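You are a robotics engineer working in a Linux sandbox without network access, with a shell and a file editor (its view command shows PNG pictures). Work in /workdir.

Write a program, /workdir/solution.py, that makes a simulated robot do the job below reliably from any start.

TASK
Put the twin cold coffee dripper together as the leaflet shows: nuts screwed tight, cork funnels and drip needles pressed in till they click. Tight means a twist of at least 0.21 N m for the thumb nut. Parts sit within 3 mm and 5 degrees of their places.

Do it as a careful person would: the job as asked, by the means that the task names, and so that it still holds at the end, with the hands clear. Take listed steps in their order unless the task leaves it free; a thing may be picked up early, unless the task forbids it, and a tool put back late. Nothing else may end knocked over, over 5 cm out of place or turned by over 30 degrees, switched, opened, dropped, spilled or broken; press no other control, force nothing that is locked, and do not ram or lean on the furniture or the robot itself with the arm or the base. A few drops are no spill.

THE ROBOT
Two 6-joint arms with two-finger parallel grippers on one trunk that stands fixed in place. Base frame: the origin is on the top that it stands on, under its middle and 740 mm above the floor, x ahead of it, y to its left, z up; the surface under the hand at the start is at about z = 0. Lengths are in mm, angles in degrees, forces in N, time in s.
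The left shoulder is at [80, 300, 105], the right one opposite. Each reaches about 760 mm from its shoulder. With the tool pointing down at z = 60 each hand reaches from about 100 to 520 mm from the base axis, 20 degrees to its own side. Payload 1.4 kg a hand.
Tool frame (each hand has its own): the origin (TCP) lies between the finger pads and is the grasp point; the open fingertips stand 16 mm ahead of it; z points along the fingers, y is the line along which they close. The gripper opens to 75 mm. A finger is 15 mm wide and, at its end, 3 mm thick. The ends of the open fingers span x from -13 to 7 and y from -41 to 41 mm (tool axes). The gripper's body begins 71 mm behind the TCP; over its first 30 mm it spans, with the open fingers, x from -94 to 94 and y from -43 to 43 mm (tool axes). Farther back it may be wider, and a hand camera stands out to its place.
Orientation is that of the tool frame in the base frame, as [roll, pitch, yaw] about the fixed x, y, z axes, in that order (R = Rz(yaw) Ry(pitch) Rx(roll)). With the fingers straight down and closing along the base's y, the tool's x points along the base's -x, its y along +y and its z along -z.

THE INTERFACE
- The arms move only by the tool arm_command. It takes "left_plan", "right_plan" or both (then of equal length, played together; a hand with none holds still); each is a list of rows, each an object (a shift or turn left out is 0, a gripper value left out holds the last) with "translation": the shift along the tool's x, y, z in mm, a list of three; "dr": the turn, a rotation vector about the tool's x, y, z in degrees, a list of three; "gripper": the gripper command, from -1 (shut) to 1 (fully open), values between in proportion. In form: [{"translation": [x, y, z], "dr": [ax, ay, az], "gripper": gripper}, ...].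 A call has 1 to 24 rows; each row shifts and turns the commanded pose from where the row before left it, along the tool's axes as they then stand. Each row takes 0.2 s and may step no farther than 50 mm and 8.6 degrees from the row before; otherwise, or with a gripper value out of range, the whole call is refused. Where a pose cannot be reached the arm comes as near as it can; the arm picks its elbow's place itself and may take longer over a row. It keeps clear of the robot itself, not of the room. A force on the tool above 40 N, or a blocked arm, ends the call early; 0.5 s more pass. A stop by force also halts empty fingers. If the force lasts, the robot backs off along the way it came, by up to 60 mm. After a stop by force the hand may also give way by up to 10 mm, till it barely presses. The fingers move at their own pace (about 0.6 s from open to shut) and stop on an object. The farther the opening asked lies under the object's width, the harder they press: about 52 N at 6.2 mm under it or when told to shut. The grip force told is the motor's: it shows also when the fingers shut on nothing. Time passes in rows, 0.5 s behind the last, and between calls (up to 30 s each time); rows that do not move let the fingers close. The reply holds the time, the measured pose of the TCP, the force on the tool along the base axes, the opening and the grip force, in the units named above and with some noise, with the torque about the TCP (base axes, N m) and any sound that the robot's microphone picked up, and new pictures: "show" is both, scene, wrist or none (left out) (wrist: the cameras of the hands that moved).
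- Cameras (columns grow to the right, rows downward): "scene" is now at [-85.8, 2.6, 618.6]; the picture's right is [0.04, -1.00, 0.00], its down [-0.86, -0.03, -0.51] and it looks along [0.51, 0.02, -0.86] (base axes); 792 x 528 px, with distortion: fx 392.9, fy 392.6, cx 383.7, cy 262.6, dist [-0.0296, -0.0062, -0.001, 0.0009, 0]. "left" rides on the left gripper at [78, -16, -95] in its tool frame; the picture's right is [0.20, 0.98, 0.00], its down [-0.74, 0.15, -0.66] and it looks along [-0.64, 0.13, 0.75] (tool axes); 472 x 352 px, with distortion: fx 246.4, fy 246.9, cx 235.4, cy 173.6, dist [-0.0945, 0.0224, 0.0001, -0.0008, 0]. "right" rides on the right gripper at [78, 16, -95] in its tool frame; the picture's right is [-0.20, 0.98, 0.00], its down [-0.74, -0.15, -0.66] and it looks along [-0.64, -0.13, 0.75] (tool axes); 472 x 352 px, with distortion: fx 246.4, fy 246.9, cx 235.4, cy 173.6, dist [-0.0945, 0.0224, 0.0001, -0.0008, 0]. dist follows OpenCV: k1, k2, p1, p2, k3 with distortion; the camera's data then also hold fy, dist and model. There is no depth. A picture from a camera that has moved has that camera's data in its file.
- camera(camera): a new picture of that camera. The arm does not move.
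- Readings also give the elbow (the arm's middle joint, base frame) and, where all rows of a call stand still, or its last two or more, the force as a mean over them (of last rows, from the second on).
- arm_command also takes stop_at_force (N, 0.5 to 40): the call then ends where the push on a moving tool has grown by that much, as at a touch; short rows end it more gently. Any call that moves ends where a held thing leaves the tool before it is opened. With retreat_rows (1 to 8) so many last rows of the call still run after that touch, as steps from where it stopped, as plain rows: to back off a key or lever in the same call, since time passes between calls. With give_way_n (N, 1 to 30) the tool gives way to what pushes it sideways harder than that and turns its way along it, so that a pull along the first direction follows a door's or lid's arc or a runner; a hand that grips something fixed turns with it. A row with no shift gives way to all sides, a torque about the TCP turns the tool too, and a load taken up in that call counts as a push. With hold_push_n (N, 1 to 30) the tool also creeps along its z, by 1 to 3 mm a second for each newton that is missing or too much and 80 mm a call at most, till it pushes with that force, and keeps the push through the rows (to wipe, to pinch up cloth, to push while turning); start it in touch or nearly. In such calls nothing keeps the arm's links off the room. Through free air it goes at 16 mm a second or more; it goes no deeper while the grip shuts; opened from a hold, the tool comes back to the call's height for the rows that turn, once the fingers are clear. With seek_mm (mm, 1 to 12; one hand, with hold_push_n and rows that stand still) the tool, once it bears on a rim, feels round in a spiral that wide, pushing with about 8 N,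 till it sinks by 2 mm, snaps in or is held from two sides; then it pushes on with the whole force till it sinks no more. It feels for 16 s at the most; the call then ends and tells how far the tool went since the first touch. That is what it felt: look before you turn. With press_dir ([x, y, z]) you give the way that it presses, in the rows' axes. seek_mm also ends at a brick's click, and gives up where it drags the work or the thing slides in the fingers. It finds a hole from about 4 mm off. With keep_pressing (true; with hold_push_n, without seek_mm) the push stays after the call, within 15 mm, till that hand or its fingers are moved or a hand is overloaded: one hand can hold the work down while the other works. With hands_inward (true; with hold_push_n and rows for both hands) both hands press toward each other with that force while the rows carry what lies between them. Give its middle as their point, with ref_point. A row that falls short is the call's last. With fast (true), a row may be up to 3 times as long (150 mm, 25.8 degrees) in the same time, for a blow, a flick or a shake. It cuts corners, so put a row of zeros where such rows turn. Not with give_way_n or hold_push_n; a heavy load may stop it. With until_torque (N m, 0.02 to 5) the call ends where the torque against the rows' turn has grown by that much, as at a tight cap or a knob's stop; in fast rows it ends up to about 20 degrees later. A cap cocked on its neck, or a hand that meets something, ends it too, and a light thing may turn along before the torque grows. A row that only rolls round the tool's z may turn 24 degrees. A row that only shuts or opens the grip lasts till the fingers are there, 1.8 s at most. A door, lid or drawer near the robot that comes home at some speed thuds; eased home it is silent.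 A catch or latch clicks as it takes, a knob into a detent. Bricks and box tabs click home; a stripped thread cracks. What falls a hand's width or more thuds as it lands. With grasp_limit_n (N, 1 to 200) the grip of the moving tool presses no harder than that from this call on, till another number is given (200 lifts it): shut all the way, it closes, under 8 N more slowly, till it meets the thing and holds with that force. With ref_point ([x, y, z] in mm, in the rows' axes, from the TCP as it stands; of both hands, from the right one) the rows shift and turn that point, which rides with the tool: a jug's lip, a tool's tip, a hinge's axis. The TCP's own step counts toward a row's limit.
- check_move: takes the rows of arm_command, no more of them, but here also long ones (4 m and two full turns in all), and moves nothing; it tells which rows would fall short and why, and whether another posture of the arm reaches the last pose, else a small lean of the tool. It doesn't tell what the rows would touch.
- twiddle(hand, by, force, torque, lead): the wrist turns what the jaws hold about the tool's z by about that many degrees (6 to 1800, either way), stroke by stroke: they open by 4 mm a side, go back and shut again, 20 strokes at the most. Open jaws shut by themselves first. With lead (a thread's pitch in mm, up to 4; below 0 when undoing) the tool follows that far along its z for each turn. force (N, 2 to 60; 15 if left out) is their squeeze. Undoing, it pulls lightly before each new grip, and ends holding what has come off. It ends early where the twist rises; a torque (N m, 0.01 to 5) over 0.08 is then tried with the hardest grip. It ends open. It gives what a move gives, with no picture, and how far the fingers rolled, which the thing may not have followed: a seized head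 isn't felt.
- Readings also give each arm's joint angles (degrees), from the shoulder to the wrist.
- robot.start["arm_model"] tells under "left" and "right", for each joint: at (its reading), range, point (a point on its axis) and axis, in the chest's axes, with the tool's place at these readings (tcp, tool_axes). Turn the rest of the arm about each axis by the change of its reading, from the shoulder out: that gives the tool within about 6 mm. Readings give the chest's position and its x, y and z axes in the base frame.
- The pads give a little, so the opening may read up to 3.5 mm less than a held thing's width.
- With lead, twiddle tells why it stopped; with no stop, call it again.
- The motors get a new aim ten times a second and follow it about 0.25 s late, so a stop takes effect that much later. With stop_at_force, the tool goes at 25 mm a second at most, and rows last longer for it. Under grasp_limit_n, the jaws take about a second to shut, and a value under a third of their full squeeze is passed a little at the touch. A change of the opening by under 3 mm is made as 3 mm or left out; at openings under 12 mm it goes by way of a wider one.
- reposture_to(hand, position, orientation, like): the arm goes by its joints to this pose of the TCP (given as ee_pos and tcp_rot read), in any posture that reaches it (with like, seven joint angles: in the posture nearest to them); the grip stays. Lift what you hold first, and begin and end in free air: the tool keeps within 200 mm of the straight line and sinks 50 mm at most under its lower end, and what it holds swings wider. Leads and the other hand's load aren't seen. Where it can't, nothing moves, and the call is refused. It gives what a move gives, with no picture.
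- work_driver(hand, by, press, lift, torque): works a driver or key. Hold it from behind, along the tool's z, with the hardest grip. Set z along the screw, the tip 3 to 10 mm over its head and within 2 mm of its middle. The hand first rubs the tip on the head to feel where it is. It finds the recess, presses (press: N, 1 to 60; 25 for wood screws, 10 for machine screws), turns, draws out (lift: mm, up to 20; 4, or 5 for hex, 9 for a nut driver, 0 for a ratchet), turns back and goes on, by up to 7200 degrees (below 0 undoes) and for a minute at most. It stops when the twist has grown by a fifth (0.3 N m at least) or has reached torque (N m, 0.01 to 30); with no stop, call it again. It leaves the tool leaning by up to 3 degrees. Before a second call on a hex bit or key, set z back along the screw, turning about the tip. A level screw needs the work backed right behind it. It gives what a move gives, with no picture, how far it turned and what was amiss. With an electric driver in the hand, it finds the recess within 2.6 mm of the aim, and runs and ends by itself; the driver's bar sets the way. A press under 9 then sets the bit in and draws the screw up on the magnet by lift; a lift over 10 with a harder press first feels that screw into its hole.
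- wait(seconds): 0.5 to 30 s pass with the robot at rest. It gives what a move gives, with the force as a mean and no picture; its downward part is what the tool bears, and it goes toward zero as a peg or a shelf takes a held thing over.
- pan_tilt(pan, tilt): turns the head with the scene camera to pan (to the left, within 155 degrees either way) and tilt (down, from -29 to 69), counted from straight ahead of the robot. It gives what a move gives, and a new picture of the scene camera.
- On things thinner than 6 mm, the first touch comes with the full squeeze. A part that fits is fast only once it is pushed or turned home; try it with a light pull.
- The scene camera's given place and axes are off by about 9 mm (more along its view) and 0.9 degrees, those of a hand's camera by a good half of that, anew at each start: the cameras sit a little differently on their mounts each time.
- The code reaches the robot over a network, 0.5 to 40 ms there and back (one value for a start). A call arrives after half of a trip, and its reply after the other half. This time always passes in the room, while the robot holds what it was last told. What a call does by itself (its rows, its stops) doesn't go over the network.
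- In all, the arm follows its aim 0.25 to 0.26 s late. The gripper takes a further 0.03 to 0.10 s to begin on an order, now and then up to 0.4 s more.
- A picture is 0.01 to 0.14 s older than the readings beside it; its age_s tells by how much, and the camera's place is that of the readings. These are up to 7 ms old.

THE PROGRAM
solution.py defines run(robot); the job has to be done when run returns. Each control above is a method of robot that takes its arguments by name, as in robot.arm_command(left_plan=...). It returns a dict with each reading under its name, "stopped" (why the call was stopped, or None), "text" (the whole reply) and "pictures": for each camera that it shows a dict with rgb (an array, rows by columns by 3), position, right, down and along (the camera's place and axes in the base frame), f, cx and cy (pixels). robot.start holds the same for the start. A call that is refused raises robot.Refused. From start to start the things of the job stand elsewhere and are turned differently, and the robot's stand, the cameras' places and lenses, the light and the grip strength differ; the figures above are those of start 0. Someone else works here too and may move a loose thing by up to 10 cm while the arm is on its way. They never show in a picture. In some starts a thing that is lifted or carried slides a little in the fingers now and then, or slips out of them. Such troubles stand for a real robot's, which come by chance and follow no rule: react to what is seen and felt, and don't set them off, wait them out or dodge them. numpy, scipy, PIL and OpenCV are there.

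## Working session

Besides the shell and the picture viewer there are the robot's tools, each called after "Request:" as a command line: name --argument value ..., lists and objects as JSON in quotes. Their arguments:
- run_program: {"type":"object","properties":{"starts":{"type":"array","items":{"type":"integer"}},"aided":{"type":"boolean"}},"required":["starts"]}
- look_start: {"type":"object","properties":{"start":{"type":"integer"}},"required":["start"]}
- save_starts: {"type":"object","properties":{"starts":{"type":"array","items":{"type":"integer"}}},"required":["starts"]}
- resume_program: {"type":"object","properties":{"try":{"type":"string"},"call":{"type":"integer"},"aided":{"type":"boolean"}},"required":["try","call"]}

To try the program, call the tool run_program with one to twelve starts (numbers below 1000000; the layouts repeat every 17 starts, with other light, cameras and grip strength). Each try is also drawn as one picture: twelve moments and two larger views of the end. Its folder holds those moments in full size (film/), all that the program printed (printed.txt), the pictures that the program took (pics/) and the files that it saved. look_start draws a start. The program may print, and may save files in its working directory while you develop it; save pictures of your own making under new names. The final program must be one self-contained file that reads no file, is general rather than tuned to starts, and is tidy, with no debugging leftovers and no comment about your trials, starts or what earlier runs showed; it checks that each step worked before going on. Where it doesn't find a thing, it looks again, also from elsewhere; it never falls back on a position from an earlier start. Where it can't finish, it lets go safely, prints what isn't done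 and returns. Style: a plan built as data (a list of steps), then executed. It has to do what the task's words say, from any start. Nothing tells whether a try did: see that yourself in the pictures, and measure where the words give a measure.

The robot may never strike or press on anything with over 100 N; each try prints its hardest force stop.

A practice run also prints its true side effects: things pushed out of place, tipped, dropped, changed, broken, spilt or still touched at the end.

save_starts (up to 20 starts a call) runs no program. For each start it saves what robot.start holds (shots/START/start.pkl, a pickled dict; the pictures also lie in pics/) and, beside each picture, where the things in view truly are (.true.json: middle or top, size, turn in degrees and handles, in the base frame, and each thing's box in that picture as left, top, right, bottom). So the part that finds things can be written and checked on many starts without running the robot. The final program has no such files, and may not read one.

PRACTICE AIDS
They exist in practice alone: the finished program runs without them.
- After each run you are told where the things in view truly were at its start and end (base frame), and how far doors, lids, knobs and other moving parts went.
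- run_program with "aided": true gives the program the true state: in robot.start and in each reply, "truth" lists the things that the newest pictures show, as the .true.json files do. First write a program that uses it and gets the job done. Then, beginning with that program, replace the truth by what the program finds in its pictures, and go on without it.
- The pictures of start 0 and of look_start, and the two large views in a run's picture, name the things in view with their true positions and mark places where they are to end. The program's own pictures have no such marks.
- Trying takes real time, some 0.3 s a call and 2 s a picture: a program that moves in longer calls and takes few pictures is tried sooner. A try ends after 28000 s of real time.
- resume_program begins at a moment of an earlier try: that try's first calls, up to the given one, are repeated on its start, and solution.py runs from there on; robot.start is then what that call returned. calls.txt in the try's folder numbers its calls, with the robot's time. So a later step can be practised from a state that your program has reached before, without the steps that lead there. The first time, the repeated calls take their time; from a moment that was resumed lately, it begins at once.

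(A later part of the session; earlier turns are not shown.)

```bash
cd /workdir; cat src/c_vision.py
```

```text
# ---------------------------------------------------------------------------
# Pictures, and fitting the edges of known shapes to them
# ---------------------------------------------------------------------------
class View:
    """One picture with the pose of the camera that took it, and what carried that camera."""

    def __init__(self, picture, carrier=None):
        self.rgb, self.carrier = picture["rgb"], carrier
        self.pose = shift(*picture["position"])
        self.pose[:3, :3] = Rotation.from_matrix(np.c_[picture["right"], picture["down"], picture["along"]]).as_matrix()
        self.reading = self.pose  # what the carrier needs to tell where its camera was
        self.focal = np.array([picture["f"], picture.get("fy", picture["f"])])
        self.centre = np.array([picture["cx"], picture["cy"]])
        self.distortion = np.asarray(picture.get("dist", np.zeros(5)), float)
        self.masked = np.zeros(self.rgb.shape[:2], np.uint8)
        self.take_edges(cv2.GaussianBlur(self.levels(), (0, 0), 0.6))

    def levels(self):
        """The picture on a scale where the grain is about the same in light and shade."""
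        return 20 * np.sqrt(self.rgb.astype(np.float32) + 8)

    def take_edges(self, image):
        self.gradient = gx, gy = [cv2.Sobel(image, -1, dx, 1 - dx) / 8 for dx in (1, 0)]
        doubled = np.dstack([(gx * gx - gy * gy).mean(2), (2 * gx * gy).mean(2)])
        self.grain = doubled / (norm(doubled, axis=2, keepdims=True) + 4)  # edge directions, by twice their angle

    def suited_to(self, kind):
        """This view, or for the glass flask one whose edges are mostly those of its green tint."""
        if kind != "flask":
            return self
        levels, view = self.levels(), copy(self)
        green = cv2.GaussianBlur(levels @ np.float32([-0.5, 1, -0.5]), (0, 0), 1.0)
        green = cv2.GaussianBlur(np.clip(green - np.median(green), -4, 7), (0, 0), 1.2)
        view.take_edges(np.dstack([8 * green, cv2.GaussianBlur(levels.mean(2), (0, 0), 0.6) / 2]))
        return view

    @property
    def eye(self):
        return self.pose[:3, 3]

    def to_pixels(self, local):
        flat = local[..., :2] / np.maximum(local[..., 2:], 1e-3)
        x, y = flat[..., 0], flat[..., 1]
        r2 = np.minimum(x * x + y * y, 3)
        k1, k2, p1, p2 = self.distortion[:4]
        gain = 1 + r2 * (k1 + r2 * k2)
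        bent = [x * gain + 2 * p1 * x * y + p2 * (r2 + 2 * x * x), y * gain + p1 * (r2 + 2 * y * y) + 2 * p2 * x * y]
        return np.stack(bent, -1) * self.focal + self.centre

    def project(self, points):
        return self.to_pixels(apply(inv(self.pose), points))

    def on_level(self, pixels, z):
        """Where the rays through the pixels meet a level plane; NaN where they do not."""
        matrix = np.array([[self.focal[0], 0, self.centre[0]], [0, self.focal[1], self.centre[1]], [0, 0, 1]])
        flat = cv2.undistortPoints(np.asarray(pixels, float).reshape(-1, 1, 2), matrix, self.distortion)[:, 0]
        rays = np.c_[flat, np.ones(len(flat))] @ self.pose[:3, :3].T
        return self.eye + rays * ((z - self.eye[2]) / np.where(rays[:, 2] < -0.1, rays[:, 2], np.nan))[:, None]

    def pixel_grid(self, step):
        rows, columns = self.masked.shape
        return np.stack(np.meshgrid(np.arange(4, columns - 4, step), np.arange(4, rows - 4, step)), -1).reshape(-1, 2)

    def colours(self, things):
        """Lightness, red over green and green over blue as logarithms, counted from the table's own colour."""
        red, green, blue = cv2.split(np.log(cv2.GaussianBlur(self.rgb.astype(np.float32), (0, 0), 0.8) + 6))
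        colours = np.dstack([(red + green + blue) / 3, red - green, green - blue])
        spots = self.on_level(self.pixel_grid(12), 0)
        spots = spots[on_table(spots)]
        spots = spots[self.unhidden(spots, things)]
        seen = sample(colours, self.project(spots)) if len(spots) > 20 else colours[::12, ::12].reshape(-1, 3)
        greyest = seen[np.argsort(norm(seen[:, 1:], axis=1))[:int(0.7 * len(seen))]]
        return colours - np.median(seen[norm(seen[:, 1:] - np.median(greyest[:, 1:], 0), axis=1) < 0.08], 0)

    def shows(self, points):
        """Which points fall within the picture and not on a masked part of it."""
        local = apply(inv(self.pose), points)
        pixels = self.to_pixels(local)
        size = np.array(self.rgb.shape[1::-1])
        inside = (local[..., 2] > 20) & ((pixels > 3) & (pixels < size - 4)).all(-1)
        index = np.clip(np.round(pixels), 0, size - 1).astype(int)
        return inside & (self.masked[index[..., 1], index[..., 0]] == 0)

    def unhidden(self, points, things):
        keep = self.shows(points)
        for thing in things:
            if keep.any() and thing.near_sight(points[keep], self.eye):
                keep[keep] = ~thing.hides(points[keep], self.eye)
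        return keep

    def mask_balls(self, balls):
        local = apply(inv(self.pose), balls[:, :3])
        around = np.array([[np.cos(a), np.sin(a), 0] for a in np.arange(0, 2 * np.pi, 0.5)])
        for centre, radius in zip(local, balls[:, 3]):
            if centre[2] > radius + 20:
                facing = Rotation.align_vectors(centre[None], UP[None])[0].apply(around)
                self.mask_hull(apply(self.pose, centre + radius * facing), 1)

    def mask_hull(self, points, margin):
        hull = cv2.convexHull(np.clip(self.project(points), -2e4, 2e4).round().astype(np.int32))
        cv2.fillConvexPoly(self.masked, hull, 1)
        cv2.polylines(self.masked, [hull], True, 1, 2 * margin + 1)

    def normals(self, points, directions):
        along = self.project(points + 0.2 * directions) - self.project(points)
        return along[..., ::-1] * [1, -1] / np.maximum(norm(along, axis=-1, keepdims=True), 1e-9)

    def contrast(self, pixels, normals):
        """Strength of the edge across the normals, less what runs the other way."""
        gx, gy = (sample(image, pixels) for image in self.gradient)
        nx, ny = normals[..., :1], normals[..., 1:]
        across, along = (np.sqrt((g * g).mean(-1)) for g in (gx * nx + gy * ny, gx * ny - gy * nx))
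        return across - 0.5 * along

    def visible_edges(self, thing, others, pixel_spacing=3.0):
        spacing = np.clip(pixel_spacing * norm(thing.foot - self.eye) / self.focal[0], 1.0, 12.0)
        points, directions = thing.edges(self.eye, spacing)
        keep = self.unhidden(points, [other for other in others if other is not thing])
        return points[keep], directions[keep]

    def nearest_edges(self, points, normals, reach):
        """Offsets in pixels from the points to the nearest strong edges, and their strengths."""
        steps = np.arange(-reach - 0.5, reach + 0.6, 0.5)
        profile = self.contrast(self.project(points)[:, None] + normals[:, None] * steps[:, None], normals[:, None])
        peaks = (profile[:, 1:-1] >= profile[:, :-2]) & (profile[:, 1:-1] > profile[:, 2:])
        merit = peaks * np.minimum(profile[:, 1:-1], 12) * np.exp(-((steps[1:-1] / reach) ** 2))
        best, rows = merit.argmax(1) + 1, np.arange(len(points))
        before, top, after = (profile[rows, best + k] for k in (-1, 0, 1))
        offsets = steps[best] + 0.25 * (before - after) / np.minimum(before - 2 * top + after, -1e-6)
        return np.clip(offsets, -reach, reach), np.where(merit.max(1) > 0, top, 0)

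    def evidence(self, points, directions, reach):
        """Normal equations for a small motion of the points in the camera's frame."""
        if not len(points):
            return np.zeros((6, 6)), np.zeros(6)
        normals = self.normals(points, directions)
        offsets, strengths = self.nearest_edges(points, normals, reach)
        local = apply(inv(self.pose), points)
        pixels = self.to_pixels(local)
        slope = np.stack([((self.to_pixels(local + 0.01 * axis) - pixels) * normals).sum(1) / 0.01 for axis in np.eye(3)], 1)
        jacobian = np.c_[slope, np.radians(np.cross(local, slope))]
        weights = np.clip(strengths - FAINT_EDGE, 0, 3) / 3 / (1 + (offsets / max(0.4, reach / 3)) ** 2)
        return jacobian.T @ (jacobian * weights[:, None]), jacobian.T @ (weights * offsets)

    def agreement(self, thing, others, reach=1.0):
        """Share of the thing's visible edges that the picture bears out, and how many there are."""
        points, directions = self.visible_edges(thing, others)
        if not len(points):
            return 0.0, 0
        offsets, strengths = self.nearest_edges(points, self.normals(points, directions), reach + 1)
        return float(np.mean((np.abs(offsets) < reach) & (strengths > 2 * FAINT_EDGE))), len(points)

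    def fit_of(self, points, normals, blur=0):
        """How well each of a stack of point sets lies along the picture's edges."""
        grain = cv2.GaussianBlur(self.grain * (self.masked == 0)[..., None], (0, 0), blur) if blur else self.grain
        doubled = np.c_[normals[:, 0] ** 2 - normals[:, 1] ** 2, 2 * normals[:, 0] * normals[:, 1]]
        return (sample(grain, self.project(points)) * doubled).sum(-1).mean(-1)

    def bears_out(self, thing, others):
        """From 0 to 1, how well a thing's edges match those of the picture in place and direction."""
        points, directions = self.visible_edges(thing, others)
        if not len(points):
            return 0.0
        return max(0.0, self.fit_of(points, self.normals(points, directions))) * np.sqrt(self.agreement(thing, others)[0])

    def best_step(self, points, directions, frame, spread):
        """Search, from blurred to sharp, for the nudge() in a frame that puts edge points on edges."""
        random = np.random.default_rng(0)
        normals, local = self.normals(points, directions), apply(inv(frame), points)
        count = min(2500, 12 ** np.count_nonzero(spread))
        steps = random.normal(size=(count, 6)) * spread
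        for blur in (5, 4, 3, 2, 1.5, 1):
            turns = frame[:3, :3] @ Rotation.from_rotvec(steps[:, 3:], degrees=True).as_matrix()
            moved = local @ turns.transpose(0, 2, 1) + apply(frame, steps[:, :3])[:, None]
            best = steps[np.argsort(-self.fit_of(moved, normals, blur))[:10 + count // 100]]
            scatter = random.normal(size=(count // 4 + 30, len(best))) @ (best - best.mean(0)) * 0.6 / np.sqrt(len(best))
            jitter = random.normal(size=scatter.shape) * spread * 0.02 * blur
            steps = np.vstack([best, best[random.integers(len(best), size=len(scatter))] + scatter + jitter])
        return best[0]


FAINT_EDGE = 0.7


def on_table(points):
    """Which points are over the part of the table that the arms can reach."""
    with np.errstate(invalid="ignore"):
        return (points[..., 0] > 0) & (points[..., 0] < 740) & (np.abs(points[..., 1]) < 820)


def sample(image, pixels):
    flat = np.ascontiguousarray(pixels, np.float32).reshape(-1, 2)
    padded = np.resize(flat, (len(flat) // 1024 + 1, 1024, 2))
    values = cv2.remap(image, padded, None, cv2.INTER_LINEAR, borderMode=cv2.BORDER_REPLICATE)
    return values.reshape(padded.shape[0] * 1024, -1)[:len(flat)].reshape(pixels.shape[:-1] + image.shape[2:])


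def adjust(pairs, others, assign, spread, reaches, start=None):
    """Fit parameters so that things lie on their edges in the pictures.

    pairs lists (view, thing); assign(values) sets the poses of both from the parameters,
    whose prior is zero with the given spread. Returns the values and their uncertainty.
    """
    spread = np.asarray(spread, float)
    values = np.zeros(len(spread)) if start is None else np.array(start, float)

    def relative(trial):
        assign(trial)
        return inv([view.pose for view, thing in pairs]) @ [thing.pose for view, thing in pairs]

    for reach in reaches:
        back = inv(relative(values))
        motions = np.array([relative(values + 1e-3 * unit) @ back for unit in np.eye(len(values))])
        spin = np.degrees(motions[..., [2, 0, 1], [1, 2, 0]] - motions[..., [1, 2, 0], [2, 0, 1]]) / 2
        slopes = np.concatenate([motions[..., :3, 3], spin], -1) / 1e-3
        assign(values)
        matrix, vector = np.diag(spread ** -2), -values * spread ** -2
        for k, (view, thing) in enumerate(pairs):
            information, pull = view.evidence(*view.visible_edges(thing, others), reach)
            matrix += slopes[:, k] @ information @ slopes[:, k].T
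            vector += slopes[:, k] @ pull
        values = values + np.linalg.solve(matrix, vector)
    assign(values)
    return values, np.sqrt(np.diag(inv(matrix)))


def align(view, things, others, frame, spread, reaches=(3, 2, 1.5, 1.5), search=False):
    """Move things together onto their edges; the spread is that of shifts and turns in a frame."""
    poses, spread = [thing.pose for thing in things], np.asarray(spread, float)

    def assign(step):
        for thing, pose in zip(things, poses):
            thing.pose = frame @ nudge(step) @ inv(frame) @ pose

    start = None
    if search:
        points, directions = (np.vstack(part) for part in zip(*[view.visible_edges(thing, others, 5) for thing in things]))
        if len(points):
            stride = len(points) // 350 + 1
            start = view.best_step(points[::stride], directions[::stride], frame, spread)
    return adjust([(view, thing) for thing in things], others, assign, np.maximum(spread, 1e-3), reaches, start)
```

```bash
cd /workdir; cat src/d_arm.py
```

```text
# ---------------------------------------------------------------------------
# The arms
# ---------------------------------------------------------------------------
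class Trouble(Exception):
    """A step did not go as planned."""


FULL_OPENING = 75.0
JOINT_FRICTION = np.array([0.2, 0.45, 0.35, 0.5, 0.4, 0.45])  # degrees by which a joint trails its aim
JOINT_LEVER = np.radians([450, 450, 400, 260, 200, 100])  # mm that the hand moves for a degree
JOINT_FLEX = np.array([0, 0.06, 0.04, 0.7, 0.7, 0])  # degrees per N m that the motors do not see
TRAVEL_POSTURE = np.array([0.0, -30.0, 90.0, 78.0, 0.0, 0.0])

# The left hand's camera and fingers in its tool frame; the right hand is their mirror image.
CAMERA_MOUNT = shift(77.85, -16.15, -95.2)
CAMERA_MOUNT[:3, :3] = Rotation.from_matrix([[0.2028, -0.7388, -0.6426], [0.9792, 0.1535, 0.1326], [0, -0.6561, 0.7546]]).as_matrix()
FINGER_HULL = np.array([[5.5, 0, 16.5], [5.5, 3, 16.5], [5.7, 7.7, -12], [6, 25, -52], [6, 25, -74], [-60, 25, -64],
                        [-60, 3, -46], [-8.5, 3, 12.5], [-8.5, 0, 12.5], [-60, 0, -46], [-60, 0, -64], [6, 0, -64]])
FINGER_OUTLINES = {
    -1: [[(5.4, -2.8, 16.15), (5.7, -7.65, -11.8), (5.85, -25.2, -54.2), (6.1, -25, -62.1), (-59.7, -24.8, -62.4)],
         [(5.4, -2.8, 16.15), (3.8, -0.3, 17.5), (-9.3, 0.3, 10.6), (-60, -3.1, -46.2)]],
    1: [[(4.5, 0.3, 15.85), (5.2, 3, 16.2), (5.5, 7.7, -11.5), (4.9, 23.8, -48.5), (3.5, 25.4, -73.85)],
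        [(4.5, 0.3, 15.85), (-6.7, -0.4, 13.7), (-52.1, 2, -37.55)],
        [(6.7, -34.7, -64.4), (7.15, -22.8, -64.4)], [(-2.2, -35.5, -64.3), (-20, -35.3, -63.9)]],
}
LINK_BALLS = {
    1: [(0, 0, z, 46) for z in (0, 40, 80, 125, 170, 215, 264)],
    2: [(-40, 0, 40, 44)] + [(-60, 0, z, 36) for z in (85, 125, 165, 205)],
    3: [(0, 0, 0, 42), (0, 0, 40, 42)],
    5: [(0, 0, 0, 42), (0, 0, 40, 40)],
}
HAND_BALLS = [(x, y, -82, 21) for x in (-76, -44, -12) for y in (-26, 0, 26)]


def polyline(corners, spacing):
    return np.vstack([segment(a, b, spacing) for a, b in zip(corners, corners[1:])])


@dataclass(eq=False)
class Fingers:
    """The outline of a hand's own fingers, as a thing that edges can be fitted to."""
    lines: np.ndarray
    pose: np.ndarray
    foot = np.zeros(3)

    def edges(self, eye, spacing):
        return apply(self.pose, self.lines[:, :3]), self.lines[:, 3:] @ self.pose[:3, :3].T


class Arm:
    """One arm: where its hand truly is, given what the motors read, and how to move it."""

    # Joint offsets, shift and tilt of the arm's foot, joint flex beyond the usual, shift of the hand.
    ERROR_SPREAD = np.array([0.5, 0.5, 0.5, 4, 4, 4, 8, 8, 5, 0.4, 0.4, 0.4, 0.04, 0.04, 0.3, 0.3, 3, 3, 3])

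    def __init__(self, robot, name):
        self.robot, self.name, self.side = robot, name, SIDES[name]
        self.mount = np.diag([1.0, self.side, 1.0, 1.0]) @ CAMERA_MOUNT @ np.diag([self.side, 1.0, 1.0, 1.0])
        self.errors = np.zeros(len(self.ERROR_SPREAD))
        self.load = None
        self.grip = None  # pose of the load in the tool frame
        self.bias = np.zeros(6)  # by how much the aim has to lead for the joints to arrive
        self.clicked = False
        self.shunned = []  # postures at which taking or leaving a part went wrong
        self.read(robot.start)
        self.aim = self.joints

    # -- where the hand is --------------------------------------------------

    def read(self, reply):
        tool = shift(*reply[f"{self.name}_ee_pos"])
        tool[:3, :3] = Rotation.from_euler("xyz", reply[f"{self.name}_tcp_rot"], degrees=True).as_matrix()
        self.joints = inverse_kinematics(tool, self.side)
        self.opening = reply[f"{self.name}_grip_width"]
        self.reply = reply
        self.clicked |= "snap" in str(reply.get("heard"))
        if self.load:
            self.load.pose = self.tool() @ self.grip
        return reply

    def footing(self):
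        return nudge(self.errors[6:12], np.array([LINKS[0][0, 3], self.side * ARM_SPACING, 0]))

    def camera(self, joints):
        return self.tool(joints) @ self.mount

    def misreading(self, joints):
        """By how much the joints truly stand beyond their readings."""
        return self.errors[:6] + (JOINT_FLEX + np.r_[0, self.errors[12:16], 0]) * weight_torques(joints)

    def links(self, joints):
        footing = self.footing()
        links = [footing @ pose for pose in link_poses(joints + self.misreading(joints), self.side)]
        return links[:6] + [links[6] @ shift(*self.errors[16:])]

    def tool(self, joints=None):
        return self.links(self.joints if joints is None else joints)[-1]

    def joints_for(self, tool):
        joints = inverse_kinematics(inv(self.footing()) @ tool @ shift(*-self.errors[16:]), self.side)
        return joints - self.misreading(joints - self.misreading(joints))

    def leaning_out(self, tools, angles, pivot):
        """Tool poses turned about a point of the tool, so that the fingers point further away from the arm's foot."""
        wrist = (tools @ inv(WRIST_TO_TCP))[..., :3, 3]
        outward = turn(Z, np.degrees(np.arctan2(wrist[..., 1] - self.side * ARM_SPACING, wrist[..., 0] - LINKS[0][0, 3])))
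        about = tools @ shift(*pivot)
        about[..., :3, :3] = (outward @ turn(Y, -angles) @ inv(outward) @ about)[..., :3, :3]
        return about @ inv(shift(*pivot))

    def eased(self, tools, most, pivot):
        """Tool poses leaning out by as much as keeps the wrist off its stop."""
        excess = np.nan_to_num(self.joints_for(tools)[..., 3]) - (JOINT_RANGE[3, 1] - 3)
        return self.leaning_out(tools, np.clip(excess, 0, most), pivot)

    def jacobian(self, joints, point):
        """For a degree of each joint, the shift (mm) of a point of the tool and the tool's turn (degrees)."""
        *links, tool = self.links(joints)
        axes = np.stack([link[..., :3, axis] for link, axis in zip(links, JOINT_AXES)], -2)
        levers = np.stack([(tool @ shift(*point) - link)[..., :3, 3] for link in links], -2)
        return np.concatenate([np.radians(np.cross(axes, levers)), axes], -1)

    def give(self, joints, point):
        """By how much the joints' aim has to lead for a point of the tool to press down with one newton."""
        return -np.degrees(self.jacobian(joints, point)[..., 2]) * (1 / JOINT_STIFFNESS + JOINT_FLEX / 1000)

    def finger_points(self, corners, sign, opening):
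        return (np.asarray(corners, float) + [0, sign * opening / 2, 0]) * [1, self.side, 1]

    def body_balls(self):
        """Balls (x, y, z, radius) that cover the whole arm as it stands."""
        links, hand = self.links(self.joints), self.hand_balls(self.opening)
        parts = [(links[link], np.array(balls, float)) for link, balls in LINK_BALLS.items()] + [(links[6], hand[hand[:, 3] > 0])]
        parts.append((links[6], np.array([(x, y, z, 30) for x, z in ((-5, -8), (-20, -45)) for y in (-35, 35)], float)))
        parts.append((links[0], np.array([(0, 0, 25, 44), (8, 0, 65, 48)], float)))
        return np.vstack([np.c_[apply(pose, balls[:, :3]), balls[:, 3]] for pose, balls in parts])

    def hand_balls(self, opening):
        """Balls (x, y, z, radius) in the tool frame that cover the gripper and its camera."""
        outline = np.vstack([FINGER_HULL, polyline([*FINGER_HULL, FINGER_HULL[0]], 7)[:, :3]])
        fingers = np.vstack([self.finger_points(outline * [1, sign, 1], sign, opening) for sign in (1, -1)])
        stalk = np.linspace(self.mount[:3, 3], [0, 0, -110], 5)
        return np.vstack([np.c_[fingers, np.zeros(len(fingers))], HAND_BALLS, np.c_[stalk, [16, 9, 9, 9, 9]]])

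    # -- pictures -------------------------------------------------------------

    def view(self, reply=None):
        """The hand camera's picture, from the given reply or newly taken, with the fingers masked."""
        reply = reply or self.robot.camera(camera=self.name)
        view = View(reply["pictures"][self.name], self)
        view.pose = self.mount
        for sign in (1, -1):
            view.mask_hull(self.finger_points(FINGER_HULL * [1, sign, 1], sign, self.opening), 2)
        view.mask_hull(np.array([(x, y, z) for x in (-70, 7) for y in (-60, 60) for z in (-70, -74)], float), 3)
        view.reading, view.pose = self.joints, self.camera(self.joints)
        return view

    def find_camera_mount(self, reply):
        """Fit the camera's place on the hand to the outline of the open fingers; tells whether that worked."""
        lines = np.vstack([polyline(self.finger_points(corners, sign, self.opening), 2.0)
                           for sign, outlines in FINGER_OUTLINES.items() for corners in outlines])
        view, fingers = View(reply["pictures"][self.name]), Fingers(lines, np.eye(4))
        view.pose = self.mount
        align(view, [fingers], [], self.mount, [5, 5, 5, 0.4, 0.4, 0.4], (4, 3, 2, 2, 1.5, 1.5), search=True)
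        found = view.agreement(fingers, [])[0] > 0.75
        if found:
            self.mount = inv(fingers.pose) @ self.mount
        return found

    # -- moving ---------------------------------------------------------------

    def follow(self, waypoints, opening=None, rest=1, pace=1.0, **options):
        """Send the joints' aim through the waypoints. Returns the last reply."""
        aims = [self.aim]
        for waypoint in np.clip(waypoints, JOINT_RANGE[:, 0] + 0.2, JOINT_RANGE[:, 1] - 0.2):
            start, count = aims[-1], 1
            while not fits_rows(link_poses(np.linspace(start, waypoint, count + 1), self.side)[-1], pace):
                count += 1 + count // 8
            aims += list(np.linspace(start, waypoint, count + 1)[1:])
        return self.send(aims[1:] + [aims[-1]] * rest, {} if opening is None else {0: opening}, **options)

    def send(self, aims, openings, show="none", **options):
        """Send one row for each aim of the joints; openings maps the number of a row to the opening asked from there on."""
        poses = link_poses(np.array([self.aim, *aims]), self.side)[-1]
        steps = inv(poses[:-1]) @ poses[1:]
        rows = [{"translation": step[:3, 3].tolist(), "dr": spin.tolist()} for step, spin in zip(steps, rotation_vector(steps))]
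        for number, opening in openings.items():
            rows[number]["gripper"] = float(np.clip(2 * opening / FULL_OPENING - 1, -1, 1))
        for first in range(0, len(rows), 24):
            last = min(first + 24, len(rows))
            reply = self.command(rows[first:last], show=show if last == len(rows) else "none", **options)
            self.aim = aims[last - 1]
        return reply

    def command(self, rows, **options):
        try:
            reply = self.read(self.robot.arm_command(**{f"{self.name}_plan": rows}, **options))
        except self.robot.Refused as refusal:
            raise Trouble(f"the {self.name} arm refused to move: {refusal}") from refusal
        if reply["stopped"] or "out of reach" in reply["text"]:
            raise Trouble(f"the {self.name} arm was stopped: {reply['stopped'] or 'out of reach'}")
        return reply

    def resync(self, joints=None):
        """Give the arm an absolute aim, which rows alone cannot."""
        joints = self.joints if joints is None else joints
        pose = link_poses(joints, self.side)[-1]
        angles = Rotation.from_matrix(pose[:3, :3]).as_euler("xyz", degrees=True)
        try:
            self.read(self.robot.reposture_to(hand=self.name, position=pose[:3, 3].tolist(), orientation=angles.tolist(),
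                                              like=self.reply[f"{self.name}_joint angles"]))
            self.aim = joints
        except self.robot.Refused:
            self.aim = self.joints

    def glide(self, tools, rest=0, **options):
        """Move through nearby tool poses, one row each."""
        joints = self.joints_for(np.array(tools))
        if joint_margin(joints).min() < -3:
            raise Trouble(f"the {self.name} arm does not reach there")
        return self.follow(joints + self.bias, rest=rest, **options)

    def learn_bias(self, tool, gain):
        self.bias = np.clip(self.bias + gain * (self.joints_for(tool) - self.joints), -3, 3)

    def settle(self, tool, tolerance=1.5):
        """Creep up on a tool pose in free air."""
        for _ in range(3):
            error = self.tool()[:3, 3] - tool[:3, 3]
            if norm(error / [1, 1, 1.5]) < tolerance:
                return
            self.learn_bias(tool, 0.8)
            self.glide([tool])


class Head:
    """The scene camera on its mast."""

    ERROR_SPREAD = np.array([6, 6, 8, 0.5, 0.5, 0.5])  # shift and tilt of the camera on its mount

    def __init__(self, robot, arms):
        self.robot, self.arms = robot, arms
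        self.errors = np.zeros(6)

    def camera(self, told):
        return told @ nudge(self.errors)

    def view(self, reply):
        view = View(reply["pictures"]["scene"], self)
        view.pose = self.camera(view.reading)
        for arm in self.arms:
            view.mask_balls(arm.body_balls() + [0, 0, 0, 8])
        return view

    def look(self, pan, tilt=55.0):
        return self.view(self.robot.pan_tilt(pan=float(np.clip(pan, -80, 80)), tilt=tilt))


def fits_rows(poses, pace):
    steps = inv(poses[:-1]) @ poses[1:]
    return norm(steps[:, :3, 3], axis=1).max() <= 45 * pace and norm(rotation_vector(steps), axis=1).max() <= 8 * pace


# ---------------------------------------------------------------------------
# Keeping clear of things
# ---------------------------------------------------------------------------
ROBOT_BODY = [Thing("mast", standing(-40, 0), Shape([Round(52, 0, 700)]), False)] + [
    Thing("arm foot", standing(60, side * ARM_SPACING), Shape([Round(50, 0, 130), Block(36, 100, 0, 6)]), False) for side in (1, -1)]
PARKED = {side: np.array([135.0 * side, 20.0, 55.0, 75.0, 0.0, 0.0]) for side in (1, -1)}
PARKED_ARMS = {side: Thing("upper arm", link_poses(PARKED[side], side)[1], Shape([Round(48, 0, 290)]), False) for side in (1, -1)}
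SELF_GAP = 12.0  # the robot refuses to come nearer than this to its own upper arm
CLOSE_BONUS = 8.0
THINGS, BODY, CLUTTER, HAND_HEIGHT, LOAD_HEIGHT = range(5)  # the gaps that a Clearance tells
TRAVEL_ROOM = np.array([28.0, 22.0, 28.0, 112.0, 112.0])  # high enough to pass over any loose part


def gaps(points, radii, obstacles):
    """For each of a stack of point sets, the smallest gap to the obstacles, up to 60 mm."""
    gap = np.full(len(points), 60.0)
    for thing in obstacles:
        near = thing.near(points, 60 + radii)
        if near.any():
            distance = np.full(near.shape, np.inf)
            distance[near] = thing.distance(points[near])
            gap = np.minimum(gap, (distance - radii).min(1))
    return gap


class Clearance:
    """Tells how far an arm in given postures, with what it carries, stays from everything else.

    The hand is meant to come close to the things in `close`, so its gaps to those count for more.
    The cargo, given as points in the tool frame, is not checked against its mates.
    """

    def __init__(self, arm, obstacles, clutter, opening, cargo=None, close=(), mates=()):
        self.arm, self.clutter, self.close, self.mates = arm, [clutter], list(close), mates
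        self.obstacles = [thing for thing in obstacles if thing not in close]
        self.hand, self.cargo = arm.hand_balls(opening), cargo

    def __call__(self, joints):
        flat = np.reshape(joints, (-1, 6))
        usable = joint_margin(flat) > -1
        found = np.full((len(flat), len(TRAVEL_ROOM)), -999.0)
        if usable.any():
            found[usable] = self.smallest_gaps(self.arm.links(flat[usable]))
        return found.reshape(np.shape(joints)[:-1] + found.shape[1:])

    def smallest_gaps(self, links):
        def carried(*parts):
            points = [balls[:, :3] @ links[link][:, :3, :3].transpose(0, 2, 1) + links[link][:, None, :3, 3] for link, balls in parts]
            return np.concatenate(points, 1), np.concatenate([balls[:, 3] for link, balls in parts])

        def lowest(points, radii):
            return (points[..., 2] - radii).min(1)

        limbs = [(link, np.array(balls, float)) for link, balls in LINK_BALLS.items()]
        held = [] if self.cargo is None else [(6, np.c_[self.cargo, np.zeros(len(self.cargo))])]
        arm, hand, front = carried((1, limbs[0][1][2:]), *limbs[1:]), carried((6, self.hand)), carried((6, self.hand), *held)
        things = [gaps(*hand, self.obstacles), gaps(*hand, self.close) + CLOSE_BONUS, gaps(*arm, self.obstacles + self.close)]
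        if held:
            things.append(gaps(*carried(*held), [thing for thing in self.obstacles + self.close if thing not in self.mates]))
        along, offset = links[1][:, None, :3, 2], front[0] - links[1][:, None, :3, 3]
        beside = offset - along * np.clip((offset * along).sum(-1, keepdims=True), 0, LINKS[2][2, 3])
        body = ROBOT_BODY + [PARKED_ARMS[-self.arm.side]]
        own = [(norm(beside, axis=-1) - front[1]).min(1) - LINK_BALLS[1][0][3] - SELF_GAP,
               gaps(*front, body), gaps(*carried(*limbs[1:]), body), gaps(*arm, ROBOT_BODY[:1])]
        return np.c_[np.min(things, 0), np.min(own, 0), np.minimum(gaps(*front, self.clutter), gaps(*arm, self.clutter)),
                     np.minimum(lowest(*hand), lowest(*carried(*limbs[1:]))), lowest(*front)]


def travel(a, b):
    return norm((np.asarray(a) - b) * JOINT_LEVER, axis=-1)


def find_route(start, goal, clearance, room=TRAVEL_ROOM):
    """Waypoints from one posture to another that keep room around the arm, less near both ends."""
    start_gaps, goal_gaps = clearance(np.array([start, goal])) - 1.5

    def roomy(path):
        near_ends = np.minimum(start_gaps + 0.12 * travel(path, start)[:, None], goal_gaps + 0.12 * travel(path, goal)[:, None])
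        return (clearance(path) >= np.minimum(room, near_ends)).all()

    def free(a, b):
        path = np.linspace(a, b, int(travel(a, b) / 14) + 3)
        return all(roomy(path[k::3]) for k in range(3))

    if free(start, goal):
        return [goal]
    random = np.random.default_rng(0)
    raised = [np.r_[end[0], TRAVEL_POSTURE[1:]] for end in (start, goal)]
    vias = [end + share * (high - end) for share in (0.25, 0.5, 1.0) for end, high in zip((start, goal), raised)]
    vias[4:4] = [(start + goal) / 2 + share * ((raised[0] + raised[1]) - (start + goal)) / 2 for share in (0.3, 0.6)]
    trees = [[[start]], [[goal]]]
    for attempt in range(250):
        if attempt < len(vias):
            via = vias[attempt]
        else:
            ends = random.permutation([start, goal, *raised])
            via = ends[0] + random.uniform(0, 0.7) * (ends[1] - ends[0]) + random.normal(0, [12, 10, 10, 12, 10, 15])
        if not roomy(via[None]):
            continue
        branches = []
        for tree in trees:
            nearest = sorted(tree, key=lambda branch: travel(branch[-1], via) + 40 * len(branch))[:3]
            branch = next((branch for branch in nearest if free(branch[-1], via)), None)
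            if branch:
                tree.append(branch + [via])
                branches.append(branch)
        if len(branches) == 2:
            return (branches[0] + [via] + branches[1][::-1])[1:]
    if room[THINGS] > 15:
        return find_route(start, goal, clearance, room - 9)
    raise Trouble("there is no free way for the arm")
```

```bash
cd /workdir; cat src/e_finding.py src/f_survey.py
```

```text
# ---------------------------------------------------------------------------
# Finding things in a picture by their colour and their edges
# ---------------------------------------------------------------------------
def ring(radius, *heights):
    return np.array([(radius * np.cos(a), radius * np.sin(a), z) for z in heights for a in np.arange(0, 2 * np.pi, 0.9)])


def strips(x, y, z):
    return np.array([(a, b, z) for a in (-x, x) for b in np.linspace(-y, y, 4)], float)


@dataclass(frozen=True)
class Look:
    """Points on a thing, and the colour that they show in the terms of View.colours()."""
    probes: np.ndarray
    colour: tuple
    spread: tuple
    brass: bool = False


BRASS_GLINT = (0.45, 0.08, 0.45), (0.25, 0.12, 0.25)
LOOKS = {
    "base": Look(strips(42, 132, 24), (-0.41, -0.01, -0.01), (0.15, 0.03, 0.03)),
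    "shelf": Look(strips(24, 122, 10), (-0.38, 0.24, 0.17), (0.25, 0.07, 0.08)),
    "leg rack": Look(strips(28, 25, 18), (-0.20, 0.27, 0.44), (0.30, 0.06, 0.12)),
    "needle rack": Look(strips(9, 38, 24), (-0.17, 0.27, 0.43), (0.30, 0.06, 0.12)),
    "leg": Look(ring(4, 35, 95), (-1.05, 0.32, 0.30), (0.45, 0.09, 0.10)),
    "needle": Look(ring(2, 78), (-0.90, 1.17, 0.14), (0.50, 0.35, 0.20)),
    "tank": Look(ring(18, 25, 75), (-0.75, -0.33, -0.29), (0.35, 0.12, 0.12)),
    "cork": Look(ring(19, 15), (0.07, 0.235, 0.435), (0.25, 0.05, 0.07)),
    "filter": Look(ring(16, 3), (-0.30, 0.23, 0.82), (0.35, 0.07, 0.25), brass=True),
    "nut": Look(ring(8, 15), (-0.20, 0.22, 0.87), (0.55, 0.08, 0.22), brass=True),
    "lid": Look(ring(19, 15), (-0.88, 0.02, 0.0), (0.35, 0.05, 0.05)),
    "cup": Look(ring(17, 30, 55), (-0.30, 0.008, 0.01), (0.70, 0.025, 0.035)),
    "flask": Look(ring(16, 12, 50), (-0.17, -0.038, 0.03), (0.25, 0.02, 0.025)),
}


def likeness(colours, kind):
    look = LOOKS[kind]
    shades = [(look.colour, look.spread)] + [BRASS_GLINT] * look.brass
    return np.exp(-0.5 * np.min([(((colours - np.float32(mean)) / np.float32(spread)) ** 2).sum(-1) for mean, spread in shades], 0))


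def candidates(view, tint, kind, stance, places, tiles):
    """The best place in each tile of the picture for a thing in one stance, as (score, pose)."""
    probes = apply(stance, LOOKS[kind].probes)
    keep = np.flatnonzero(sum(sample(tint, view.project(places + probe)) for probe in probes[::3]) > 0.25 * len(probes[::3]))
    colour = sample(tint, view.project(places[keep, None] + probes)).mean(1)
    keep, colour = keep[colour > 0.3], colour[colour > 0.3]
    found = []
    for tile in np.unique(tiles[keep]):
        here = tiles[keep] == tile
        spots = places[keep[here]]
        middle = spots.mean(0)
        thing = Thing(kind, shift(*middle) @ stance)
        spacing = max(thing.shape.extent / 14, 4 * norm(middle - view.eye) / view.focal[0])
        points, directions = thing.edges(view.eye, spacing)
        scores = view.fit_of(points + (spots - middle)[:, None], view.normals(points, directions)) * np.sqrt(colour[here])
        found.append((scores.max(), shift(*spots[scores.argmax()]) @ stance))
    return found


def refit(view, tint, thing, others, spread=4.0):
    """Move a thing onto its edges, and tell from 0 to 1 how well the picture bears it out; None if too little of it shows."""
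    others = [other for other in others if other is not thing and not other.shape.clear]
    probes = LOOKS[thing.kind].probes
    shown = view.unhidden(apply(thing.pose, probes), others)
    if shown.mean() < 0.4 or len(view.visible_edges(thing, others)[0]) < 12:
        return None
    level = thing.foot[2]
    align(view, [thing], others, shift(*thing.foot), [spread, spread, spread * thing.shape.extent / 60, 0, 0, 3 * (not thing.shape.round)],
          (4, 3, 2, 1.5), search=spread > 4)
    colour = sample(tint, view.project(apply(thing.pose, probes[shown]))).mean()
    credit = view.bears_out(thing, others) * max(colour, 0.12) ** 0.25  # in the hand's shadow the colour tells little
    sight = apply(thing.pose, probes.mean(0)) - view.eye
    thing.pose = shift(*sight * (level - thing.foot[2]) / min(sight[2], -50)) @ thing.pose
    return credit


def find(view, colours, kind, stances, wanted, others, most=6):
    """Things of a kind that the picture shows where wanted(places) holds, best first, as (credit, thing)."""
    view, tint, pixels = view.suited_to(kind), likeness(colours, kind), view.pixel_grid(2)
    found = []
    for stance in stances:
        middle = apply(stance, LOOKS[kind].probes.mean(0))
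        places = view.on_level(pixels, middle[2]) - middle
        keep = on_table(places)
        keep[keep] = wanted(places[keep]) & view.shows(places[keep] + middle)
        found += candidates(view, tint, kind, stance, places[keep], (pixels[keep] // 48) @ [1, 100])
    things = []
    for score, pose in sorted(found, key=lambda item: -item[0]):
        if len(things) < most and all(norm(pose[:3, 3] - thing.foot) > 15 for thing in things):
            things.append(Thing(kind, pose))
    return sorted([(refit(view, tint, thing, others) or 0.0, thing) for thing in things], key=lambda item: -item[0])


def pinpoint(views, thing, others):
    """The pose of a thing in terms of the arm that took some pictures of it, whose idea of the table's level may be off."""
    seen = copy(thing)

    def assign(values):
        seen.pose = thing.pose @ standing(*values)

    pairs = [(view.suited_to(thing.kind), seen) for view in views]
    values, _ = adjust(pairs, [other for other in others if other is not thing], assign, [3, 3, 1.5, 0.01 if thing.shape.round else 2], (4, 3, 2, 1.5))
    DEV("pinpoint", values)
    return seen.pose


# ---------------------------------------------------------------------------
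# What stands where
# ---------------------------------------------------------------------------
# Things that lie ready in a fixed arrangement: the height at which each stands, and what it holds.
FIXTURES = {
    "base": (0, []),
    "shelf": (12, []),
    "leg rack": (0, [("leg", shift(0, side * 50, 4)) for side in (1, -1)]),
    "needle rack": (0, [("needle", shift(0, side * 28, 8)) for side in (1, -1)]),
}
LOOSE_KINDS = ("tank", "cork", "filter", "lid", "flask", "cup", "nut")
SURE = {"cup": 0.46, "flask": 0.28, "tank": 0.42}  # credit from which a find counts, where it is less than usual
VIEW_WOBBLE = [0.6, 0.6, 0.6, 0.12, 0.12, 0.12]  # how far one view may be from what its carrier tells


def sure(kind):
    return SURE.get(kind, 0.58)


def vacant(places, things, gap):
    """Which places on the table are at least so far from the things."""
    free = np.ones(len(places), bool)
    for thing in things:
        free &= thing.distance(places * [1, 1, 0] + UP * (thing.foot[2] + 0.6 * thing.shape.height)) > gap
    return free


def fit_together(views, things, carriers, reaches, move_things=True):
    """Fit the errors of the cameras' carriers, and the places of the things, to all the views at once."""
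    poses = [thing.pose for thing in things]
    freedoms = [[15, 15] + [2] * (not thing.shape.round) for thing in things] if move_things else []
    spreads = [carrier.ERROR_SPREAD for carrier in carriers] + [VIEW_WOBBLE] * len(views) + freedoms
    ends = np.cumsum([len(spread) for spread in spreads])
    last = [None] * len(spreads)

    def assign(values):
        parts = np.split(values, ends[:-1])
        changed = [not np.array_equal(part, old) for part, old in zip(parts, last)]
        last[:] = parts
        for carrier, errors in zip(carriers, parts):
            carrier.errors = errors
        for k, view in enumerate(views, len(carriers)):
            if changed[k] or any(changed[:len(carriers)]):
                view.pose = view.carrier.camera(view.reading) @ nudge(parts[k])
        for k, (thing, pose, _) in enumerate(zip(things, poses, freedoms), len(carriers) + len(views)):
            if changed[k]:
                thing.pose = pose @ standing(*parts[k][:2], 0, *parts[k][2:])

    start = np.zeros(ends[-1])
    start[:ends[len(carriers) - 1]] = np.concatenate([carrier.errors for carrier in carriers])
    pairs = [(view, thing) for view in views for thing in things if len(view.visible_edges(thing, things)[0]) > 10]
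    if pairs:
        adjust(pairs, things, assign, np.concatenate(spreads), reaches, start)


def overall_agreement(view, things, others):
    """The share of all the things' edges that a view bears out."""
    shares, counts = np.transpose([view.agreement(thing, others) for thing in things])
    return shares @ counts / max(counts.sum(), 150)


def locate_camera(view, things, target, spread):
    """Correct the pose of a view by the things that it shows, which lie around a target."""
    poses = [thing.pose for thing in things]
    frame = shift(*target - view.eye) @ view.pose
    step, _ = align(view, things, things, frame, spread, (5, 4, 3, 2), search=True)
    for thing, pose in zip(things, poses):
        thing.pose = pose
    view.pose = inv(frame @ nudge(step) @ inv(frame)) @ view.pose


def calibrate(arm, views):
    """Set an arm's errors so that they explain where its camera was found to be."""
    def misfit(errors):
        arm.errors = errors
        offs = [difference(view.pose, arm.camera(view.reading), view.eye + 300 * view.pose[:3, 2]) for view in views]
        return np.r_[(np.array(offs) / [2, 2, 2, 0.5, 0.5, 0.5]).ravel(), errors / arm.ERROR_SPREAD]

    arm.errors = least_squares(misfit, arm.errors, max_nfev=8).x


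def bare_table(view, things):
    """Which pixels show nothing but the table, and which tell nothing because something known is in front."""
    light, red, blue = cv2.split(cv2.GaussianBlur(view.colours(things), (0, 0), 1.5))
    odd = (np.abs(red) > 0.04) | (np.abs(blue) > 0.05) | (blue - red > 0.04) | (light < -0.7) | (light > 0.4)
    odd |= norm(cv2.GaussianBlur(view.grain, (0, 0), 1.0), axis=2) > 0.5
    known = copy(view)
    known.masked = view.masked.copy()
    for thing in things + ROBOT_BODY[1:]:
        known.mask_hull(apply(thing.pose, thing.shape.surface), 7)
    covered = known.masked > 0
    wide = cv2.morphologyEx(np.uint8(~odd | covered), cv2.MORPH_OPEN, cv2.getStructuringElement(cv2.MORPH_ELLIPSE, (15, 15)))
    return (cv2.dilate(wide * ~covered, np.ones((5, 5))) > 0) & ~covered, covered


class Clutter:
    """Whatever else stands on the table: columns on the places that are not bare, as high as they could be."""

    CELL, CORNER, COUNT = 10.0, np.array([0.0, -900.0, 0.0]), (86, 181, 46)
    TALLEST = 190.0  # in the working area; behind it the leaflets rise higher, leaning back
    BACK, SLOPE = 510.0, 2.2

    def __init__(self, views, things):
        points = self.CORNER + self.CELL * np.moveaxis(np.indices(self.COUNT), 0, -1)
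        clear, seen = np.zeros((2, *self.COUNT), bool)
        for view in views:
            bare, covered = bare_table(view, things)
            pixels, shown = view.project(points), view.shows(points)
            clear |= shown & (sample(np.float32(bare), pixels) > 0.5)
            seen |= shown & (sample(np.float32(covered), pixels) < 0.5)
        x, height = points[:, :1, :1, 0], points[..., 2]
        taken = ndimage.binary_opening(seen[..., 0] & ~clear[..., 0] & (x[..., 0] > 50), np.ones((3, 3)))
        taken |= ndimage.binary_closing(taken, np.ones((1, 14))) & ~clear[..., 0] & (x[..., 0] > self.BACK)
        possible = taken[..., None] & ~clear & (height <= np.where(x > self.BACK, self.SLOPE * (x - self.BACK), self.TALLEST))
        solid = np.cumsum(possible[..., ::-1], -1)[..., ::-1] > 0
        self.field = self.CELL * (ndimage.distance_transform_edt(~solid) - ndimage.distance_transform_edt(solid))

    def near(self, points, reach):
        return points[..., 0] > 0

    def distance(self, points):
        index = np.moveaxis((points - self.CORNER) / self.CELL, -1, 0)
        return ndimage.map_coordinates(self.field, index, order=1, mode="nearest") - self.CELL / 2


class World:
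    """The things on the table, as far as they have been seen."""

    def __init__(self):
        self.things = []
        self.hints = []  # (credit, thing) for places that deserve a closer look
        self.lost_at = None  # where the last thing went missing
        self.overviews = []  # scene views from before anything was touched
        self.first_seen = []  # the things as they stood when they were found
        self.clutter = None
        self.fitted = {}  # by kind and place

    def of_kind(self, kind):
        return [thing for thing in self.things if thing.kind == kind]

    @property
    def base(self):
        return self.of_kind("base")[0]

    def seat(self, kind, place):
        return self.base.pose @ shift(0, place, SEATS[kind].height)

    def missing(self):
        return [kind for kind in LOOSE_KINDS if len(self.of_kind(kind)) < 2]

    def near_base(self, places, reach=500):
        return np.abs(apply(inv(self.base.pose), places)[..., 1]) < reach

    def add(self, thing):
        self.things.append(thing)
        self.first_seen.append(thing if thing.kind in FIXTURES else copy(thing))

    def lose(self, thing):
        DEV("lost", thing.kind, thing.foot)
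        self.things.remove(thing)
        self.hints.append((2.0, thing))
        self.lost_at = thing.foot

    def map_clutter(self):
        self.first_seen = [copy(thing) for thing in self.first_seen]
        self.clutter = Clutter(self.overviews, self.first_seen)

    def find_fixtures(self, view):
        """Add the fixtures that a scene view shows; tells whether all are known now."""
        colours = view.colours(self.things)
        for kind, (z, contents) in FIXTURES.items():
            if self.of_kind(kind):
                continue
            if kind == "base":
                yaws, wanted = np.arange(-45, 46, 3.0), on_table
            else:
                yaws = yaw_of(self.base.pose) + np.arange(-24, 25, 3.0)
                wanted = lambda places: self.near_base(places) & vacant(places, self.things, 15)
            finds = find(view, colours, kind, [standing(0, 0, z, yaw) for yaw in yaws], wanted, self.things, most=3)
            DEV("fixture", kind, [(score, thing.foot) for score, thing in finds])
            if not finds or finds[0][0] < 0.5:
                return False
            fixture = finds[0][1]
            for thing in [fixture] + [Thing(name, fixture.pose @ place) for name, place in contents]:
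                self.add(thing)
            fit_together([view], self.things, [view.carrier], (3, 2, 1.5))
        return True

    def find_missing(self, view, strictness=1.0):
        """Add the loose things that a view shows and that are not known yet."""
        colours = view.colours(self.things) if self.missing() else None
        for kind in self.missing():
            wanted = lambda places: self.near_base(places) & vacant(places, self.things + ROBOT_BODY, 12)
            for score, thing in find(view, colours, kind, [np.eye(4)], wanted, self.things):
                if not vacant(thing.foot[None], self.things, 12)[0]:
                    continue
                if score > strictness * sure(kind) and kind in self.missing():
                    DEV("found", kind, thing.foot, score)
                    self.add(thing)
                elif score > 0.65 * sure(kind):
                    self.hints.append((score / sure(kind), thing))

    def review(self, view, things):
        """Bring the places of things up to date with a view, and lose those that are gone; tells whether all were as known."""
        colours, as_known = view.colours(self.things), True
        for thing in things:
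            trial = copy(thing)
            others = [other for other in self.things if other is not thing]
            if view.unhidden(apply(thing.pose, LOOKS[thing.kind].probes), others).mean() < 0.7:
                continue
            credit = refit(view.suited_to(thing.kind), likeness(colours, thing.kind), trial, others, spread=5)
            DEV("review", thing.kind, thing.foot, trial.foot - thing.foot, credit)
            if credit is not None and credit > 0.6 * sure(thing.kind):
                as_known &= norm(trial.foot - thing.foot) < 8
                thing.pose = trial.pose
            elif credit is not None and credit < 0.4 * sure(thing.kind) and thing.kind in LOOSE_KINDS:
                as_known = False
                self.lose(thing)
        return as_known

    def next_look(self, kinds, views, tried):
        """Where to look for missing things: at the best hint, or where the views show least of the table."""
        self.hints = [(credit, thing) for credit, thing in self.hints if vacant(thing.foot[None], self.things, 12)[0]]
        wanted = [hint for hint in self.hints if hint[1].kind in kinds]
        if wanted:
            place = max(wanted, key=lambda hint: hint[0])[1].foot
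            self.hints = [hint for hint in self.hints if norm(hint[1].foot - place) > 40]
            return place
        places = np.array([(x, y, 10) for x in range(30, 700, 20) for y in range(-780, 781, 20)], float)
        places = places[self.near_base(places, 420) & vacant(places, self.things + ROBOT_BODY, 20)]
        looks = sum(view.unhidden(places, self.things) * min(1, 450 / norm(view.eye - places, axis=1).min()) for view in views)
        looks = looks + sum(norm(places - place, axis=1) < 70 for place in tried)
        need = np.exp(-3.0 * looks) * np.where(self.clutter.distance(places) > -25, 1, 0.02)
        if self.lost_at is not None:
            need *= 1 + 40 * np.exp(-(norm((places - self.lost_at)[:, :2], axis=1) / 120) ** 4)
        return places[(np.exp(-norm(places[:, None] - places, axis=2) / 60) @ need).argmax()]
```

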